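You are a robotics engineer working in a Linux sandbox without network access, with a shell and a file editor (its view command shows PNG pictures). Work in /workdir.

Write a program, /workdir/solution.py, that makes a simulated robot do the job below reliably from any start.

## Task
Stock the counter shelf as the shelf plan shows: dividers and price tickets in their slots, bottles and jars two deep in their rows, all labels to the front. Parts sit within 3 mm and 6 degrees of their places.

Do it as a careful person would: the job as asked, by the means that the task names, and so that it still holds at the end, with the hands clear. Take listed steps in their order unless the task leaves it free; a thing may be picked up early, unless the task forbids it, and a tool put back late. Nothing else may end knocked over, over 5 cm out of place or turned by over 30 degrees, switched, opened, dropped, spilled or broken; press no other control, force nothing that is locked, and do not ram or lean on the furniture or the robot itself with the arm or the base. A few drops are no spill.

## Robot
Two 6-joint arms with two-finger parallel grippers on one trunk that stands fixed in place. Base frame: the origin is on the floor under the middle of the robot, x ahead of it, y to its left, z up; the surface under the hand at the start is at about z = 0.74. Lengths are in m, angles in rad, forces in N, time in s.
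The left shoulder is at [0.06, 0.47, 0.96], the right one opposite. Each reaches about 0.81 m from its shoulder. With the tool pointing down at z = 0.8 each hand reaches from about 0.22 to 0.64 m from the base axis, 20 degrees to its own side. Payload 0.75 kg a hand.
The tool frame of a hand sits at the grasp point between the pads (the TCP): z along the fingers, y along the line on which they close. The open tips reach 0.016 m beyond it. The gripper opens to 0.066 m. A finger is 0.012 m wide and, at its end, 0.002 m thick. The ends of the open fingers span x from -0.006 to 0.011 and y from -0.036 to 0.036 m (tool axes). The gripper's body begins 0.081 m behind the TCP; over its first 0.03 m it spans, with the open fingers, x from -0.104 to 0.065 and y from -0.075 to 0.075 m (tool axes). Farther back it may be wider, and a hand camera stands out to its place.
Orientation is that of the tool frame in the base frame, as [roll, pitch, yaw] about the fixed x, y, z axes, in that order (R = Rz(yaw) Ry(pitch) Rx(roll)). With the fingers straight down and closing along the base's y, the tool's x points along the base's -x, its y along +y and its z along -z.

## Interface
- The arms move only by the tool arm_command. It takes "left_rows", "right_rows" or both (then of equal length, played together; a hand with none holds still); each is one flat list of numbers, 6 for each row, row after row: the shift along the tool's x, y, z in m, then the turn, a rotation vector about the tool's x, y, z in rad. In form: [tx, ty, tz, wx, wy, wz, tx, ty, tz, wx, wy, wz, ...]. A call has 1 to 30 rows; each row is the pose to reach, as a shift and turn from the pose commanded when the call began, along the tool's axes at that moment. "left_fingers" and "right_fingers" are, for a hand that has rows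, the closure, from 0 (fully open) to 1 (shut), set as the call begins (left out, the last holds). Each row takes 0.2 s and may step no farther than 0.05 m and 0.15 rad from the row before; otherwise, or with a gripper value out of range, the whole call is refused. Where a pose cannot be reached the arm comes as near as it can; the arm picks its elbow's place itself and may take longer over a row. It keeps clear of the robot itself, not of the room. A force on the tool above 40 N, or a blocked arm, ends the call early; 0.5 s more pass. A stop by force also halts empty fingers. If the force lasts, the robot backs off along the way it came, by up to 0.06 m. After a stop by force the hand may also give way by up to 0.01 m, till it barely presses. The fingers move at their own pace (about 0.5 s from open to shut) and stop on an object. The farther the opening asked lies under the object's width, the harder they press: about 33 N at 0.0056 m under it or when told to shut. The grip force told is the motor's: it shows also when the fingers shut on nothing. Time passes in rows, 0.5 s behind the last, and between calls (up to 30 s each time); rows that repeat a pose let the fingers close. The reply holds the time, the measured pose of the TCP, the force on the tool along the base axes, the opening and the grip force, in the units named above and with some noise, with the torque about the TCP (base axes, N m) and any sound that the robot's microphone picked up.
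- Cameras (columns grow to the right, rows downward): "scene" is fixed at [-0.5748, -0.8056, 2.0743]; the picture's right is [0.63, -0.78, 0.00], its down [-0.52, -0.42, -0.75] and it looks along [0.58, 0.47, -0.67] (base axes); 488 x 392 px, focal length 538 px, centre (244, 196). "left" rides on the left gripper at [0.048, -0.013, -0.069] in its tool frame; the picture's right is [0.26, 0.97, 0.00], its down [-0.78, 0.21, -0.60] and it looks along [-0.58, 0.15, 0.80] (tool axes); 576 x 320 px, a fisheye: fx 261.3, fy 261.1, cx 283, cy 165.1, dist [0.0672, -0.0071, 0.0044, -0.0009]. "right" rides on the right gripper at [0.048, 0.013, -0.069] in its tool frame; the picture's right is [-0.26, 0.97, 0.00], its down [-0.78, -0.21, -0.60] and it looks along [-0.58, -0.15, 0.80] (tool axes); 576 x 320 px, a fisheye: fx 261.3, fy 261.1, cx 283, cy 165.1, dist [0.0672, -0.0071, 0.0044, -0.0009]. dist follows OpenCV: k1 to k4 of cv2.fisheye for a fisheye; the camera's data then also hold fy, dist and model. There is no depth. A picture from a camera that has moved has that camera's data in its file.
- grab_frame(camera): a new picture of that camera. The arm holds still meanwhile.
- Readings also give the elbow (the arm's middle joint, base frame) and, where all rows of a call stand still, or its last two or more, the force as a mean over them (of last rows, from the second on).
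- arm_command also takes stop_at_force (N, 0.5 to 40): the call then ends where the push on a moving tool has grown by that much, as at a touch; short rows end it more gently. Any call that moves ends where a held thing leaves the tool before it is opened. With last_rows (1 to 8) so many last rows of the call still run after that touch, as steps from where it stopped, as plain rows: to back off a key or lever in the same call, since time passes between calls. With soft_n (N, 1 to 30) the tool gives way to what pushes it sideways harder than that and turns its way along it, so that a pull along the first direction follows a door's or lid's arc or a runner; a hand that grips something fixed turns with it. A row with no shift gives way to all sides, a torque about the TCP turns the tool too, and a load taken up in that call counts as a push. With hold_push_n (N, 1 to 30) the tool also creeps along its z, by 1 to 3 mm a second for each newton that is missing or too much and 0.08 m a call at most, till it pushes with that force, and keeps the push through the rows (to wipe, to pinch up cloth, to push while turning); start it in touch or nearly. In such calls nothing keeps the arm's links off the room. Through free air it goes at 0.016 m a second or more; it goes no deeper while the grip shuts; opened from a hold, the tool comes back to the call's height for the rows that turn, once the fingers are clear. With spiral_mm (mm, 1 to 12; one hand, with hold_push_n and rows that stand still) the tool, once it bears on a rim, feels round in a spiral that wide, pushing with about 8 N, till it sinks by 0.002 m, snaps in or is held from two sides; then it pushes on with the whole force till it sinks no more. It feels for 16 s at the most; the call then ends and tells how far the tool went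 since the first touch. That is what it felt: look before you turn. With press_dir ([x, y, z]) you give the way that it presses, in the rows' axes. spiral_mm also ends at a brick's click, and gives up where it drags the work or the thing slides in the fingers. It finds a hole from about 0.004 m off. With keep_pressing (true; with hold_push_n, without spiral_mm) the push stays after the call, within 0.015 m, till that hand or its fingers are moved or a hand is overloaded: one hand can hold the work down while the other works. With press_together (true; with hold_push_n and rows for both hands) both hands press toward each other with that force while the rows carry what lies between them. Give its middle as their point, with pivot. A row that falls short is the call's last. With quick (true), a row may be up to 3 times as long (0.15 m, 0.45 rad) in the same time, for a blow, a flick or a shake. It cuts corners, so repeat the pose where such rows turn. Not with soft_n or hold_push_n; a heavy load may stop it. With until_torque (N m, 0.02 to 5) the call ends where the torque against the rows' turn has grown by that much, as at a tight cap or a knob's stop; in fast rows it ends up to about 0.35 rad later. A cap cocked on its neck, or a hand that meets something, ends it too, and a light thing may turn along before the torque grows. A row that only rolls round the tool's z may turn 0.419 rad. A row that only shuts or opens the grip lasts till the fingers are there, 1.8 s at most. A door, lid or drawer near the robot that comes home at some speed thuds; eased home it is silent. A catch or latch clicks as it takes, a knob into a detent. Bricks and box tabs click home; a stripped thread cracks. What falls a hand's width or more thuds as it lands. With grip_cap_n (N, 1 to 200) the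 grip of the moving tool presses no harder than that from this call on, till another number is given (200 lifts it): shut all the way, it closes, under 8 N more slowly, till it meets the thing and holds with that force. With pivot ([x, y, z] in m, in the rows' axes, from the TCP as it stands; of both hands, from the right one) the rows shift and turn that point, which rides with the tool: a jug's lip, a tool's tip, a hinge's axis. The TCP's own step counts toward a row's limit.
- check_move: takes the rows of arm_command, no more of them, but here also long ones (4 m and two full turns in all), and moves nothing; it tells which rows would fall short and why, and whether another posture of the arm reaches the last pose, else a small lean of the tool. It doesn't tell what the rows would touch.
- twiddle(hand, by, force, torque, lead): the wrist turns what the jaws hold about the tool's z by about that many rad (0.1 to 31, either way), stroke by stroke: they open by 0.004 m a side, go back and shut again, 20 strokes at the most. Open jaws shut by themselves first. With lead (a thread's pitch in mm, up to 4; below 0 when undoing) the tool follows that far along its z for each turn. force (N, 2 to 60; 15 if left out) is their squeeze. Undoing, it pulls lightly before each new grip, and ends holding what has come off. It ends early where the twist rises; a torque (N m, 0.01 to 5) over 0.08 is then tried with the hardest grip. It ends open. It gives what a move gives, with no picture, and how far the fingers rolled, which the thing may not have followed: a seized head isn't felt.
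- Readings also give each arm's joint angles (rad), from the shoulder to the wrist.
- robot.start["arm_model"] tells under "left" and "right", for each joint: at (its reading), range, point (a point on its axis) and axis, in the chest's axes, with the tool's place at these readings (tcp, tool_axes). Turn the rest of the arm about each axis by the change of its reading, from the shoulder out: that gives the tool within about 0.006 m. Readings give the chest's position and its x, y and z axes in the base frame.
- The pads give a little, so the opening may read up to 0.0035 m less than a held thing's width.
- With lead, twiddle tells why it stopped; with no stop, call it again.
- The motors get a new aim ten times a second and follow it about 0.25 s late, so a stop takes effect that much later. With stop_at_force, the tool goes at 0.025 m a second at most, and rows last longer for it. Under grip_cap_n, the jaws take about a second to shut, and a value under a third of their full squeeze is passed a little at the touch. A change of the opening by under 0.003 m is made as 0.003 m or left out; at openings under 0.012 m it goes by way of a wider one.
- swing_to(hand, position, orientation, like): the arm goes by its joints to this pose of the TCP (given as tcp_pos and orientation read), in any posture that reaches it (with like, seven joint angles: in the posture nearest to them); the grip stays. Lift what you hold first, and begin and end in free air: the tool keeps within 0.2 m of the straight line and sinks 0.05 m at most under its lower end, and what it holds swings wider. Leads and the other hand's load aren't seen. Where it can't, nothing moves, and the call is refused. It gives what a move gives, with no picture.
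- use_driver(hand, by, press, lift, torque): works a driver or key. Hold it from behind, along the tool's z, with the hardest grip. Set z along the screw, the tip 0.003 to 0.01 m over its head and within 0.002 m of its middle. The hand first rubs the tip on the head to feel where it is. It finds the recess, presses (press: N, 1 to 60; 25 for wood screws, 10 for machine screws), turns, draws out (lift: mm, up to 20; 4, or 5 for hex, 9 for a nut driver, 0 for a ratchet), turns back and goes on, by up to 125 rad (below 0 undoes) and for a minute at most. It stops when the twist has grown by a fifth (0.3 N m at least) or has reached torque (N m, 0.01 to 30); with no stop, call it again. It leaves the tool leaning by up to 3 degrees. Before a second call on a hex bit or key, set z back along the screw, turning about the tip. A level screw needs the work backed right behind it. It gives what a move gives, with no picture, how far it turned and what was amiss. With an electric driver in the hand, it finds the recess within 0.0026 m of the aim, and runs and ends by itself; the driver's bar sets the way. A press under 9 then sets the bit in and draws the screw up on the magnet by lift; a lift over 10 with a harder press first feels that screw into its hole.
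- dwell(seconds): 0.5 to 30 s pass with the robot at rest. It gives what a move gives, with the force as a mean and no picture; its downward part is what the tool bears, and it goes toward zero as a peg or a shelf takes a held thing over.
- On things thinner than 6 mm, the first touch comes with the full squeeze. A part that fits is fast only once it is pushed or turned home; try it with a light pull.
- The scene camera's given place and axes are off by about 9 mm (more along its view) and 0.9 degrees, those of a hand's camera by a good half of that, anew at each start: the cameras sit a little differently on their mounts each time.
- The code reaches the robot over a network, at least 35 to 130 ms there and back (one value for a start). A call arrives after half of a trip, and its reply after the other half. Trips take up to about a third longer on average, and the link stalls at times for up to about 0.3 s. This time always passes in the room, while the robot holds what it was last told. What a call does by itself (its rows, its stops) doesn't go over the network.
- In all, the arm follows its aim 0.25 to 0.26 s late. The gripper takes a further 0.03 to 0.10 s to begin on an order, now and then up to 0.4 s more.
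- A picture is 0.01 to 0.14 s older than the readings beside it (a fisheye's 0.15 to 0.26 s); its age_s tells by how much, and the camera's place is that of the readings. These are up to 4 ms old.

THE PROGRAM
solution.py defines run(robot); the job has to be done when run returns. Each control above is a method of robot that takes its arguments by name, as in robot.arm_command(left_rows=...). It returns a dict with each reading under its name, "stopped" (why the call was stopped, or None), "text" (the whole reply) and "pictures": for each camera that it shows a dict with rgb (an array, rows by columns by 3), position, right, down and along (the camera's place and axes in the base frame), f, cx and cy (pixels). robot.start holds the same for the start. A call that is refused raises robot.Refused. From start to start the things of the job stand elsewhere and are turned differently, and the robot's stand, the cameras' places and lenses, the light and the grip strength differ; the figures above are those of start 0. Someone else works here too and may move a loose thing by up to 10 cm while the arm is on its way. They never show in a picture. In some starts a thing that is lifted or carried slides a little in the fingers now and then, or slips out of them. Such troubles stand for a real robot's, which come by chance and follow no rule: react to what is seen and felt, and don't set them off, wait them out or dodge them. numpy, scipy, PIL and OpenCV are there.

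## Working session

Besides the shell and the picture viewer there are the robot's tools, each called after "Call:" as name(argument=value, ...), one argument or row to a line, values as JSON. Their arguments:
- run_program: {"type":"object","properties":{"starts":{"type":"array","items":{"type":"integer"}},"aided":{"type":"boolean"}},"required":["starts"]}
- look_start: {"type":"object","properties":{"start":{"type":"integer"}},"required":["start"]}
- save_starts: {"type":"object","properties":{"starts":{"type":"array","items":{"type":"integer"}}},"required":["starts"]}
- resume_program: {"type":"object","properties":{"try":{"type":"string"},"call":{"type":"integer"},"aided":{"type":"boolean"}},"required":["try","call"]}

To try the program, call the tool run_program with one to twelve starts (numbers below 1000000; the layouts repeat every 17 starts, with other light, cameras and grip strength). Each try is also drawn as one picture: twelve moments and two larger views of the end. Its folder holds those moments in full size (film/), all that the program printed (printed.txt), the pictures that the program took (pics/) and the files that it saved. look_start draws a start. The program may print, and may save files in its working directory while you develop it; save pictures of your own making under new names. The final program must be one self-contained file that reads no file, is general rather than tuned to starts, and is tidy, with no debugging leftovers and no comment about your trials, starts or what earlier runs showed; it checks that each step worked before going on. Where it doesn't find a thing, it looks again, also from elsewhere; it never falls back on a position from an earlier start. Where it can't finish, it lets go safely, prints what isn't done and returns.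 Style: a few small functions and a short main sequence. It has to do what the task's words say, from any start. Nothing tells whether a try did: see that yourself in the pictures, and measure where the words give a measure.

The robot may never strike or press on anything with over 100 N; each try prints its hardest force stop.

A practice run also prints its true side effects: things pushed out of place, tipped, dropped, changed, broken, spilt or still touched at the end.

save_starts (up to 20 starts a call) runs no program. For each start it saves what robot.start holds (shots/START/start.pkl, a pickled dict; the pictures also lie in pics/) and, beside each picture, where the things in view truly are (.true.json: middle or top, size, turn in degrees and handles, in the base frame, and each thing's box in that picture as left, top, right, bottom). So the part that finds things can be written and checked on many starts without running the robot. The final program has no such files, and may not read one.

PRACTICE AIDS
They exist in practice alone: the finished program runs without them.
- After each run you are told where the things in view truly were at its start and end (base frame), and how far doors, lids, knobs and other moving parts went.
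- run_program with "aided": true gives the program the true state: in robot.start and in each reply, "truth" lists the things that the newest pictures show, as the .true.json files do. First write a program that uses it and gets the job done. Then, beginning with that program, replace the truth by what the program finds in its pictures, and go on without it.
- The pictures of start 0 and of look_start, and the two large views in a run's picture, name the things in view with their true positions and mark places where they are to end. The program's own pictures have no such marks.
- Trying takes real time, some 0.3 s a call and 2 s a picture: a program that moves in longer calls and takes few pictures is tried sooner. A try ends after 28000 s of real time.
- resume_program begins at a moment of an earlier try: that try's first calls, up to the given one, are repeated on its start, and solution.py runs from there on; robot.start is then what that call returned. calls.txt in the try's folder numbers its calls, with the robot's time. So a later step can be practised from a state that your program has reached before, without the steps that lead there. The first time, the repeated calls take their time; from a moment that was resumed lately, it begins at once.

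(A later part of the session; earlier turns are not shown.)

```bash
cd /workdir && cat src/g_scene.py src/j_main.py
```

```text
# ---------------------------------------------------------------- the scene

FIXTURES = SHELF + [block((-.3, -.8, .7), (.6, .8, FLOOR)), block((.25, -.8, .7), (.6, .15, 1.02))]
UNDERFOOT = SHELF + [block((-.3, -.8, .7), (.6, .8, .759)), block((0, -OUTER, .7), (DEPTH, OUTER, FLOOR))]


def on_shelf(T):
    return -.012 < T[0, 3] < DEPTH + .02 and abs(T[1, 3]) < OUTER + .012


class Scene:
    """The two arms and the goods that have been found."""

    def __init__(self, robot):
        self.arms, self.things = (Arm(robot, 'left'), Arm(robot, 'right')), []
        self.arms[0].other, self.arms[1].other = self.arms[::-1]

    def nearest(self, point):
        return min(self.arms, key=lambda arm: np.linalg.norm(arm.shoulder - point))

    def goods(self, but=None):
        """The room that the goods fill; what is lost counts where it was last."""
        return [solid for thing in self.things if thing is not but for solid in thing.solids()]

    def known(self, kind=Thing):
        return [thing for thing in self.things if isinstance(thing, kind) and not thing.lost]

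    def holder(self, thing):
        return next((arm for arm in self.arms if arm.load is thing), None)

    def vacant(self, place, thing):
        return gap(np.array([(*place[:2, 3], FLOOR + .03)]), np.zeros(1), self.goods(thing)) > .012

    def obstacles(self, arm, room=ELBOW_ROOM):
        """All that the arm has to keep clear of."""
        return FIXTURES + self.goods(arm.load) + arm.other.solids(room=room)

    def anchored(self, view):
        """The view with its camera's place corrected by the shelf's edges, if enough of them show."""
        T, _, share = track_shelf(view, view.T, (5, 3, 2, 2), self.goods() + view.screens, (.0015,) * 3 + (.005,) * 3)
        if share > .6:
            view.T = T
        return view

    def prepare(self):
        """Lift both hands clear, and calibrate one arm after the other."""
        for arm in self.arms:
            arm.swing(arm.joints(shifted(arm.T, Z * max(1.06 - arm.T[2, 3], 0))))
        for arm in self.arms:
            arm.swing(arm.home())
        for arm in self.arms:
            calibrate(arm)
            self.park(arm, unsurveyed())

    def park(self, arm, solids=()):
        """Send an arm home, unless it is there; the other goes first if it stands in the way."""
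        if abs(arm.home() - arm.target).max() > .2:
            if not arm.way_to(arm.home(), self.obstacles(arm) + [*solids]):
                home = arm.other.home(arm.other.T[:3, :3] if arm.other.load else None)
                arm.other.go(home, self.obstacles(arm.other) + [*solids])
            arm.go(arm.home(), self.obstacles(arm) + [*solids])

    def sort_out(self, kind, views, count, middle, z):
        """Of all that looks like this kind in any of the views, the ones that hold up best in all of them."""
        found, out, known = {}, [], [solid for thing in self.known() for solid in thing.solids()]
        for view in views:
            for T in kind.candidates(view, middle, .28, z)[:12]:
                thing = kind(T)
                if view.shows(T[None, :3, 3], UNDERFOOT + known)[0] and all(np.linalg.norm((T - other.T)[:3, 3]) > .006 for other in found):
                    thing.T, found[thing] = thing.track(views, UNDERFOOT + known, T, kind.STANDING, reaches=(6, 4, 3, 2))
        for thing in sorted(found, key=found.get, reverse=True):
            marks = thing.marks()
            if (len(out) < count and found[thing] > .5 and gap(marks, np.zeros(len(marks)), known) > .002 and thing.identify(views, UNDERFOOT + known)
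                    and sum(other.name == thing.name for other in self.known(kind) + out) < kind.ALIKE):
                out.append(thing)
                known += thing.solids()
        return out

    def lose(self, lost):
        """Give up on where a thing was taken to be; if that was in the supply, on its like there as well."""
        for thing in self.known(type(lost)):
            if thing is lost or not on_shelf(thing.T) and not on_shelf(lost.T):
                thing.lost, thing.stocked = True, False

    def missing(self, kind):
        return kind.COUNT - len(self.known(kind))

    def admit(self, thing):
        """Take in a thing that has been found, in place of the nearest of its kind that is lost."""
        lost = [other for other in self.things if other.lost and type(other) is type(thing)]
        if lost:
            self.things.remove(min(lost, key=lambda other: np.linalg.norm((other.T - thing.T)[:2, 3])))
        self.things.append(thing)

    def survey(self, kind, shelved=False):
        """Find the missing things of this kind, in their supply or else on the shelf, from as many sides as it takes."""
        middle, spread, z = ((DEPTH / 2, 0, kind.SHELVED), (.06, .16, 0), kind.SHELVED) if shelved else (kind.SOUGHT_AT, kind.SPREAD, kind.STORED)
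        aimed_at, views, found = np.array(middle), [], []
        for toward in kind.SEEN_FROM:
            arm = self.nearest(aimed_at + .1 * np.array(toward))
            self.park(arm.other, unsurveyed())
            marks = aimed_at + lattice(np.linspace(-1, 1, 5), np.linspace(-1, 1, 7), [0]) * spread
            if arm.face(marks, toward, .28, self.obstacles(arm) + unsurveyed()):
                views.append(arm.look())
                found = self.sort_out(kind, views, self.missing(kind), np.array(middle), z)
            if len(found) == self.missing(kind) and len(views) > 2:
                break
            if found:
                aimed_at = (aimed_at + 2 * np.mean([thing.T[:3, 3] for thing in found], 0)) / 3
        for thing in found:
            self.admit(thing)

    def search(self, kind):
        """Look for the missing things of this kind, first where they were lost."""
        shelved = any(thing.lost and on_shelf(thing.T) for thing in self.things if isinstance(thing, kind))
        for where in shelved, not shelved:
            if self.missing(kind):
                self.survey(kind, where)


# ---------------------------------------------------------------- the job

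KINDS, STEPS_PER_THING, PATIENCE = (Divider, Ticket, Bottle, Jar), 7, 5


def next_place(scene, thing):
    for place in thing.places():
        if scene.vacant(place, thing):
            return place
    raise Trouble(f'no place is free for the {thing}')


def look_closely(scene, thing):
    """Fit a standing container and read its label, from as many sides as it takes."""
    arm = scene.nearest(thing.T[:3, 3])
    scene.park(arm.other)
    for toward in (-1, 0, .6), (-.7, -.7, .6), (-.7, .7, .6):
        if not thing.label_read and arm.face(thing.marks(), toward, .1 + thing.HEIGHT / 2, scene.obstacles(arm)):
            views = [arm.look()]
            refine(scene, thing, views)
            read_label(scene, thing, views)


def move_plate(scene, thing):
    """Bring a divider or a ticket into its slot. Tells whether it sits there."""
    thing.target = next_place(scene, thing)
    if scene.holder(thing) or thing.off(thing.target) > 1:
        arm, grasp, passes = plan_plate(scene, thing, thing.target)
        if not arm.load:
            pick(scene, arm, thing, grasp)
        for left in reversed(range(passes)):
            hand_over(scene, scene.holder(thing), thing.target, left)
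        insert(scene, scene.holder(thing), thing.target)
    return thing.off(thing.target) <= 1


def stands_right(scene, thing):
    """Whether a container stands well within what is allowed; less to spare is asked for with each move."""
    return thing.label_read and thing.off(next_place(scene, thing)) < min(.62 + .06 * thing.moves, .95)


def move_container(scene, thing):
    """Take a bottle or a jar one move toward its place. Tells whether it stands there."""
    if not scene.holder(thing):
        if not thing.label_read:
            look_closely(scene, thing)
        if stands_right(scene, thing):
            return True
        arm, grasp, thing.target = plan_container(scene, thing, next_place(scene, thing))
        pick(scene, arm, thing, grasp)
    set_down(scene, scene.holder(thing), thing.target)
    thing.moves += 1
    return stands_right(scene, thing)


def get_clear(scene, arm):
    """Bring a hand that may be in touch with something into free air. A hand that has lost its load opens."""
    if arm.load and not arm.holds(arm.load):
        arm.load = None
    if arm.load:
        arm.rise(max(arm.load.SHELVED + arm.load.LIFT - arm.load.T[2, 3], .015 * arm.stopped))
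    elif arm.stopped or arm.clearance(arm.q, arm.opening, scene.goods()) < .008:
        arm.grip(min(arm.opening + .016, OPEN))
        arm.line(arm.drawn_in(backed_off(arm.tool(arm.target)), .604), .008)
    if arm.stopped:
        arm.swing(arm.q)


def recover(scene, thing, give_up):
    """After a step that did not work: keep the thing in the hand, or else count it as lost, so that it is looked for again."""
    for arm in sorted(scene.arms, key=lambda arm: arm.load is not None):
        with suppress(Trouble):
            get_clear(scene, arm)
            if arm.load and give_up:
                put_away(scene, arm)
    if thing and not scene.holder(thing):
        scene.lose(thing)


def next_thing(scene, kind, failures):
    """What is in a hand, else what is on the shelf but not yet right, else the front one in the supply; another after failures."""
    waiting = sorted((thing for thing in scene.known(kind) if not thing.stocked), key=lambda thing: thing.T[0, 3] - on_shelf(thing.T))
    choice = [thing for thing in waiting if scene.holder(thing)] or waiting
    return choice[failures // 3 % len(choice)] if choice else None


def stock(scene, kind):
    """Bring the things of one kind to their places, trying again in other ways whatever does not work."""
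    failures = 0
    for steps_left in reversed(range(kind.COUNT * STEPS_PER_THING)):
        thing = None
        try:
            if not any(arm.load for arm in scene.arms):
                scene.search(kind)
            thing = next_thing(scene, kind, failures)
            if thing is None or failures > 2 * PATIENCE:
                return
            thing.failures = failures
            thing.stocked = move_plate(scene, thing) if isinstance(thing, Plate) else move_container(scene, thing)
            failures *= not thing.stocked
        except Trouble as trouble:
            report(trouble)
            failures += 1
            recover(scene, thing, failures > PATIENCE or not steps_left)


def review(scene):
    """Look over the shelf once more from both sides; what is no longer as it was put has to be stocked again."""
    views = []
    for arm in scene.arms:
        scene.park(arm.other)
        marks = lattice((0, DEPTH / 2, DEPTH), np.linspace(-.06, .19, 6) * arm.side, (.82, .9))
        if arm.face(marks, (-.7, 0, 1), .26, scene.obstacles(arm)):
            views.append(scene.anchored(arm.look()))
    for thing in scene.known():
        put = thing.T
        if thing.stocked and sum(len(thing.visible_edges(view, put, UNDERFOOT + scene.goods(thing))) for view in views) > 30:
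            try:
                refine(scene, thing, views)
                thing.stocked = thing.label_read = thing.off(put) < 1.4
            except Trouble:
                scene.lose(thing)


def report(trouble):
    print(trouble)


def run(robot):
    scene = Scene(robot)
    try:
        scene.prepare()
        for kind in KINDS:
            scene.survey(kind)
        for kind in KINDS:
            stock(scene, kind)
        review(scene)
        for kind in KINDS:
            stock(scene, kind)
        for arm in scene.arms:
            scene.park(arm)
    except Trouble as trouble:
        report(trouble)
        recover(scene, None, True)
    for kind in KINDS:
        left = kind.COUNT - sum(thing.stocked for thing in scene.known(kind))
        if left:
            print(f'Not done: {left} of the {kind.COUNT} {kind.__name__.lower()}s.')
```

```bash
cd /workdir && cat src/b_view.py src/d_shelf.py
```

```text
# ---------------------------------------------------------------- pictures

# A finger in the tool frame, y from its pad: two convex parts, and the corners of its outline.
FINGER_PARTS = [np.array([[9.2, 0, 16], [-1.1, 0, 16], [-26, 6, -60], [-26, 24, -60], [21.5, 25.5, -42], [21, 3, -40]]) / 1000,
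                np.array([[x, y, z] for x, z in [(0, -70), (0, -40), (22, -40), (28, -47), (29, -56), (27, -70)] for y in (3, 25)]) / 1000]
FINGER_OUTLINE = np.array([[16.3, 15.6, -20], [9, .06, 16], [-1.18, -.11, 15.64], [-16.35, 3.78, -30]]) / 1000


def both_fingers(points, opening):
    return [(points + Y * opening / 2) * (1, side, 1) for side in (1, -1)]


class View:
    """A picture of a hand's fisheye camera; T is the camera's place."""

    def __init__(self, picture, arm):
        self.rgb = picture['rgb'].astype(np.float32)
        self.focal = np.array([picture['f'], picture['fy']])
        self.centre = np.array([picture['cx'], picture['cy']]) - .5
        self.lens = np.r_[np.array(picture['dist'])[::-1], 1]
        self.q, self.opening, self.screens = arm.q, arm.opening, arm.other.solids()
        self.locate(arm)

    def locate(self, arm):
        """Take the camera's place and the fingers' shadow from the arm's present calibration."""
        self.mount, self.T = arm.mount, arm.tool(self.q) @ arm.mount
        mask = np.zeros(self.rgb.shape[:2], np.uint8)
        t = np.linspace(0, 1, 9)[:, None, None, None]
        for part in FINGER_PARTS:
            for V in both_fingers(part, self.opening):
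                uv = self.project((V[:, None] * t + V * (1 - t)).reshape(-1, 3), self.mount)
                cv2.fillConvexPoly(mask, cv2.convexHull(np.int32(uv.clip(-900, 1500))), 1)
        v, u = np.indices(mask.shape)
        mask[np.hypot(u - self.centre[0], v - self.centre[1]) > 298] = 1
        mask[[0, -1]] = mask[:, [0, -1]] = 1
        self.free = np.float32(cv2.dilate(mask, np.ones((7, 7))) == 0)
        self.brightness = np.percentile(self.rgb[self.free > 0].mean(1), 60)

    def project(self, points, T=None):
        T = self.T if T is None else T
        P = (np.asarray(points, float) - T[:3, 3]) @ T[:3, :3]
        r = np.hypot(P[..., 0], P[..., 1]) + 1e-12
        angle = np.minimum(np.arctan2(r, P[..., 2]), 1.5)
        return P[..., :2] * (angle * np.polyval(self.lens, angle ** 2) / r)[..., None] * self.focal + self.centre

    def from_above(self, middle, span, z):
        """The level z round a point as a map with a pixel to the millimetre: red, green, blue, and whether it shows."""
        steps = np.arange(int(span * 2000)) / 1000 - span
        grid = lattice(steps + middle[1], steps + middle[0], [z])[:, [1, 0, 2]]
        return sample(np.dstack([self.rgb, self.free]), self.project(grid)).reshape(len(steps), -1, 4)

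    def sees(self, uv):
        return sample(self.free, uv) > .99

    def shows(self, points, solids):
        return self.sees(self.project(points)) & ~hidden(self.T[:3, 3], points, [*solids, *self.screens])


def sample(image, uv):
    uv = np.asarray(uv, np.float32)
    flat = uv.reshape(-1, 2)
    padded = np.concatenate([flat, np.zeros((1024 - len(flat) % 1024, 2), np.float32)]).reshape(-1, 1024, 2)
    out = cv2.remap(image, padded, None, cv2.INTER_LINEAR)
    return out.reshape((-1,) + image.shape[2:])[:len(flat)].reshape(uv.shape[:-1] + image.shape[2:])


def edge(a, b, count, inward=(0, 0, 0), colour=(0, 0, 0)):
    """Rows of point, direction, inward direction and the step in colour that is met on going inward."""
    a, b = np.array(a, float), np.array(b, float)
    t = (np.arange(count)[:, None] + .5) / count
    return np.c_[a + t * (b - a), np.tile(np.r_[unit(b - a), inward, colour], (count, 1))]


def edge_normals(view, edges, T):
    """Pixels of the edge points and the inward normals there, for a camera at T."""
    uv = view.project(edges[:, :3], T)
    normal = unit(view.project(edges[:, :3] + 1e-3 * edges[:, 3:6], T) - uv + 1e-9)[:, ::-1] * (1, -1)
    inward = ((view.project(edges[:, :3] + 1e-3 * edges[:, 6:9], T) - uv) * normal).sum(1)
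    return uv, normal * np.where(inward < 0, -1, 1)[:, None]


def strips(image, uv, normal, reach):
    """The picture along each normal in half pixels, averaged a little along the edge."""
    steps = np.arange(-reach - 2, reach + 2.01, .5)
    along = normal[:, None, None, ::-1] * (1, -1) * np.array([-1.5, 0, 1.5])[:, None, None]
    values = sample(image, uv[:, None, None] + steps[:, None] * normal[:, None, None] + along).mean(1)
    return steps, gaussian_filter1d(values, 1.2, axis=1)


def strongest(steps, slope, reach):
    """Place and height of each row's best peak within reach; the height is 0 where there is none."""
    slope = np.where(abs(steps) <= reach + .5, slope, -1e9)
    k = np.argmax(slope * np.exp(-.15 * (steps / reach) ** 2), 1)
    a, b, c = (slope[np.arange(len(k)), k + i] for i in (-1, 0, 1))
    peak = (np.minimum(a, c) > -1e8) & (b >= np.maximum(a, c))
    return steps[k] + .25 * peak * (a - c) / np.minimum(a - 2 * b + c, -1e-6), b * peak


def edge_slopes(view, edges, uv, normal, reach):
    """The step in colour along each normal: of the kind that the edge names, or of any kind if it names none."""
    steps, values = strips(view.rgb, uv, normal, reach)
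    slope = 2 * np.gradient(values, axis=1)
    named = np.einsum('nsc,nc->ns', slope, edges[:, 9:12])
    return steps, np.where(edges[:, 9:12].any(1)[:, None], named, np.linalg.norm(slope, axis=2) / 1.7)


def find_edges(view, edges, T, reach):
    """Seek each edge point along its normal. Gives the pixels found, the normals and the edges' strength."""
    uv, normal = edge_normals(view, edges, T)
    offset, strength = strongest(*edge_slopes(view, edges, uv, normal, reach), reach)
    return uv + offset[:, None] * normal, normal, strength


# ---------------------------------------------------------------- the shelf, and calibration on it

COUNTER, FLOOR, RAIL_TOP, SIDE_TOP, BACK_TOP = .740, .770, .782, .815, .8395
RAIL, DEPTH, INNER, OUTER = .020, .160, .200, .206
DIVIDER_SLOTS = (.12, .04, -.04, -.12)
TICKET_SLOTS = {'coriander': .12, 'tandoori': 0., 'herb': -.08, 'cheese': -.16}
SHELF = [block((0, -OUTER, COUNTER), (RAIL, OUTER, RAIL_TOP - .001)),
         block((DEPTH, -OUTER, COUNTER), (DEPTH + .006, OUTER, BACK_TOP)),
         block((RAIL, INNER, COUNTER), (DEPTH, OUTER, SIDE_TOP)),
         block((RAIL, -INNER, COUNTER), (DEPTH, -OUTER, SIDE_TOP))]
REDDER, LESS_RED, DARKER, LIGHTER, ANY = (0, -.6, -.4), (1, 0, 0), (-.4, -.3, -.3), (.4, .3, .3), (0, 0, 0)


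def slot_edges(eye, middle, half, counts, colour):
    out = []
    for axis in (0, 1):
        for sign in (1, -1):
            normal = np.eye(3)[axis] * sign
            along = np.eye(3)[1 - axis] * half[1 - axis] * (.9 if counts[axis] > 2 else .5)
            p = np.array(middle) + normal * half[axis] - Z * .00045
            if (eye - p) @ normal > eye[2] - p[2]:
                p += .00045 * (normal + Z)
            out.append(edge(p - along, p + along, counts[axis], -normal, colour))
    return out


def shelf_edges(eye):
    """The shelf's edges that show well from this place."""
    out = [edge((DEPTH, -INNER, FLOOR), (DEPTH, INNER, FLOOR), 40, -X, LIGHTER),
           edge((DEPTH, -OUTER, BACK_TOP), (DEPTH, OUTER, BACK_TOP), 30, -Z, DARKER)]
    if not -.01 < eye[0] < 0:
        out.append(edge((0, -OUTER, RAIL_TOP), (0, OUTER, RAIL_TOP), 40, X, LESS_RED if eye[0] < 0 else REDDER))
    if not RAIL < eye[0] < 2 * RAIL:
        out.append(edge((RAIL, -OUTER, RAIL_TOP), (RAIL, OUTER, RAIL_TOP), 40, -X, REDDER if eye[0] < RAIL else LESS_RED))
    if not 0 < eye[0] < RAIL:
        x, z = (0, COUNTER + .001) if eye[0] < 0 else (RAIL, FLOOR)
        out.append(edge((x, -OUTER, z), (x, OUTER, z), 30, Z, REDDER))
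    for s in (1, -1):
        within = s * eye[1] < OUTER
        out.append(edge((.002, s * OUTER, RAIL_TOP), (RAIL - .002, s * OUTER, RAIL_TOP), 4, -s * Y, REDDER if within else LESS_RED))
        out.append(edge((2 * RAIL, s * INNER, FLOOR), (DEPTH - .005, s * INNER, FLOOR), 8, -s * Y, LIGHTER))
        if within and eye[0] < -.02:
            out.append(edge((0, s * OUTER, COUNTER + .005), (0, s * OUTER, RAIL_TOP - .003), 4, -s * Y, REDDER))
        if s * eye[1] < INNER - .02:
            out.append(edge((RAIL + .005, s * INNER, SIDE_TOP), (DEPTH - .005, s * INNER, SIDE_TOP), 8, -Z, DARKER))
    for y in DIVIDER_SLOTS:
        out += slot_edges(eye, (.0898, y, FLOOR), (.0622, .0025), (1, 12), DARKER)
    for y in TICKET_SLOTS.values():
        out += slot_edges(eye, (.0098, y, RAIL_TOP), (.003, .0308), (7, 2), (-1, 0, 0))
    return np.vstack(out)


def seek_shelf(view, span, step):
    """The camera's place after a search for the red rail, the pale floor and the slots, within span of the guess."""
    r, g, b = cv2.split(cv2.GaussianBlur(view.rgb, (0, 0), 1.5) + 8)
    red, pale = np.float32((r > 1.7 * g) & (r > 1.6 * b)), np.float32((b > 1.05 * r) & (b > 110) & (b < 1.5 * r))
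    lines = cv2.morphologyEx(np.log(g), cv2.MORPH_BLACKHAT, np.ones((11, 11))).clip(0, .3) / .3
    lines = cv2.GaussianBlur(lines * cv2.dilate(pale, np.ones((9, 9))), (0, 0), 2)
    clues = [(lattice((.003, .017), np.linspace(-.2, .2, 21), [RAIL_TOP]), 4 * red - 2),
             (lattice(np.arange(.035, .16, .03), np.linspace(-.19, .19, 14), [FLOOR]), pale - .5),
             (lattice(np.arange(.035, .15, .02), DIVIDER_SLOTS, [FLOOR]), 4 * lines),
             (lattice((.005, .015), (-.22, -.215, .215, .22), [RAIL_TOP]), -2 * red)]
    shifts = lattice(np.arange(-span, span, step), np.arange(-span, span, step), [0])
    yaws = np.radians(np.arange(-4, 4.1, 2) if span < .1 else np.arange(-12, 12.1, 3))
    score = np.array([sum(sample(image * view.free, view.project(P @ turn(2, yaw).T + shifts[:, None])).sum(1)
                          for P, image in clues) for yaw in yaws])
    i, k = np.unravel_index(score.argmax(), score.shape)
    return inv(upright(*shifts[k], yaws[i])) @ view.T


def track_shelf(view, T, reaches, boxes=(), spread=(.01,) * 3 + (.04,) * 3):
    """Fit the camera's place to the shelf's edges. Gives it, its information and the share of edges that agree."""
    guess, x = T, None
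    for reach in reaches:
        edges = shelf_edges(T[:3, 3])
        edges = edges[view.sees(view.project(edges[:, :3], T)) & ~hidden(T[:3, 3], edges[:, :3], SHELF + list(boxes))]
        uv, normal, strength = find_edges(view, edges, T, reach)
        good = (strength > 3) & view.sees(uv)
        x, H, r = solve(lambda x: ((view.project(edges[good, :3], nudge(guess, x)) - uv[good]) * normal[good]).sum(1) * 4 / reach, spread, x)
        T = nudge(guess, x)
    return T, H, (abs(r) < 2).sum() / max(len(edges), 60)


def fit_mount(arm, views):
    """The camera's place on the hand, from the open fingers' outline in the mean of some pictures."""
    view = views[0]
    grey = np.mean([v.rgb for v in views], (0, 3), np.float32)
    edges = np.vstack([part for a, b, c, d in both_fingers(FINGER_OUTLINE, view.opening)
                       for part in (edge(a, a + .95 * (b - a), 16, X), edge((3 * b + c) / 4, (b + 3 * c) / 4, 4, Z),
                                    edge(c + .06 * (d - c), d, 16, -X))])
    edges[:, 6:9] = np.cross(edges[:, 3:6], edges[:, :3] - arm.mount[:3, 3]) * np.sign(-edges[:, 1:2])
    uv, normal = edge_normals(view, edges, arm.mount)
    shifts = lattice(*[np.arange(-.016, .0161, .001)] * 3)
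    tries = view.project(edges[:, :3] - shifts[:, None], arm.mount)
    light = np.log(cv2.GaussianBlur(grey, (0, 0), 1.5) + 15)
    score = np.minimum(sample(light, tries + 2.5 * normal) - sample(light, tries - 2.5 * normal), .6).mean(1)
    x = np.r_[shifts[score.argmax()] @ arm.mount[:3, :3], 0, 0, 0]
    for reach in (6, 4, 3, 2):
        uv, normal = edge_normals(view, edges, nudge(arm.mount, x))
        steps, values = strips(grey, uv, normal, reach)
        offset, strength = strongest(steps, np.gradient(values, axis=1), reach)
        uv, good = uv + offset[:, None] * normal, strength > 2
        x, H, r = solve(lambda x: ((view.project(edges[good, :3], nudge(arm.mount, x)) - uv[good]) * normal[good]).sum(1) * 2,
                        [.005] * 6, x, outlier=reach / 2)
    if (abs(r) < 2).sum() < 40:
        raise Trouble(f'the {arm.name} camera does not show its fingers')
    return nudge(arm.mount, x), H


def whitening(information, floor):
    """The matrix that puts an error in units of its spread, given a fit's information and a further covariance."""
    return np.linalg.cholesky(inv(inv(information) + floor)).T


def fit_arm(arm, sightings, mount, mount_information):
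    """Fit the joints' offsets, the base's place and the camera's mount to the camera places found on the shelf."""
    q, seen = np.array([s[0] for s in sightings]), np.array([s[1] for s in sightings])
    weights = []
    for joints, T, H in sightings:
        J = jacobian(lambda d: between(T, arm.tool(joints + d) @ mount), np.zeros(6))[1]
        weights.append(whitening(H / 4, J @ J.T * .0008 ** 2 + np.diag([.0002] * 3 + [.0005] * 3) ** 2))
    mount_weight = whitening(mount_information / 4, np.diag([.0001] * 3 + [.0005] * 3) ** 2)
    level = upright(*arm.base[:2, 3], 0, yaw_of(arm.base))

    def take(x):
        arm.offset, arm.base, arm.mount = np.r_[0, x[:5]], nudge(level, x[5:11]), nudge(mount, x[11:])

    def errors(x):
        take(x)
        return np.r_[np.einsum('nij,nj->ni', weights, between(seen, arm.tool(q) @ arm.mount)).ravel(), mount_weight @ x[11:]]

    spread = [.01, .01, .05, .05, .05] + [.2, .2, .003, .0005, .0005, .2] + [.003] * 3 + [.006] * 3
    x = solve(errors, spread, outlier=1e3)[0]
    x, _, r = solve(errors, spread, x, outlier=2.5)
    take(x)
    return np.sqrt((r[:-6].reshape(-1, 6) ** 2).mean(1))


def unsurveyed():
    """Room that the goods and the posters may fill, for as long as they have not been looked at."""
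    return [block((-.3, -.8, .7), (.6, .8, .85)), block((0, .2, .7), (.6, .8, .945)), block((.25, -.8, .7), (.6, .15, 1.02))]


def first_sighting(arm, view, span):
    """The best fit of the shelf in a view; the slots repeat, so the lanes beside the best guess are tried as well."""
    if span > .1:
        view.T = seek_shelf(view, span, .008)
    guess = seek_shelf(view, .04, .003)
    fits = [track_shelf(view, shifted(guess, Y * shift), (8, 8, 6, 4, 3, 2, 2)) for shift in ((0, -.08, .08) if span > .1 else (0,))]
    return max(fits, key=lambda fit: fit[2])


def find_shelf(arm):
    """Set the arm's base roughly, from a picture taken high over the counter."""
    for x, y, heading in (.36, .06, -.3), (.42, -.02, -.6), (.32, .16, 0), (.44, .14, -.3):
        T = arm.drawn_in(pose((x, y * arm.side, 1.08), aim(heading * arm.side, .75, np.pi)))
        arm.swing(inverse_kinematics(arm.side, T))
        arm.grip(OPEN)
        arm.base = upright(-.48, 0, 0)
        view = arm.look()
        T, _, share = first_sighting(arm, view, .2)
        if share > .7:
            seen = T @ inv(arm.T @ arm.mount)
            ahead = apply(inv(seen), (DEPTH / 2, 0, FLOOR))
            arm.base = shifted(arm.base, ((DEPTH / 2, 0, FLOOR) - ahead) * (1, 1, 0))
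            return view
    raise Trouble(f'the {arm.name} camera does not find the shelf')


def calibrate(arm):
    """Look at the shelf in many postures, and fit the arm's model to what is seen."""
    views = [find_shelf(arm)]
    for heading, tilt, roll in np.radians([(60, 45, 220), (20, 60, 180), (-20, 60, 180), (-40, 60, 220), (-60, 15, 220),
                                           (-60, 0, 40), (60, 15, 40), (60, 30, -40)]):
        R = aim(-heading * arm.side, tilt, roll * arm.side)
        ray = R @ (-.33, .09 * arm.side, .94)
        eye = np.array([.06, .05 * arm.side, FLOOR]) - ray * .26 / -ray[2]
        for lift in (0, .03, .06):
            q = arm.joints(arm.drawn_in(pose(eye + lift * Z - R @ arm.mount[:3, 3], R), .585))
            if comfort(q) > 0 and arm.clearance(q, OPEN, unsurveyed()) > .03 and arm.route(arm.q, q, unsurveyed()):
                arm.go(q, unsurveyed())
                views.append(arm.look())
                break
    mount, information = fit_mount(arm, views)
    arm.mount, sightings = mount, {}
    for view in views + views:
        view.locate(arm)
        T, H, share = track_shelf(view, view.T, (6, 4, 3, 2, 2)) if len(sightings) > 3 else first_sighting(arm, view, .04)
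        if share > .72:
            sightings[view] = view.q, T, H
            errors = fit_arm(arm, list(sightings.values()), mount, information)
    if len(sightings) < 5 or np.median(errors) > 2:
        raise Trouble(f'the {arm.name} arm cannot be calibrated on the shelf')
    arm.open_view = views[-1]
```

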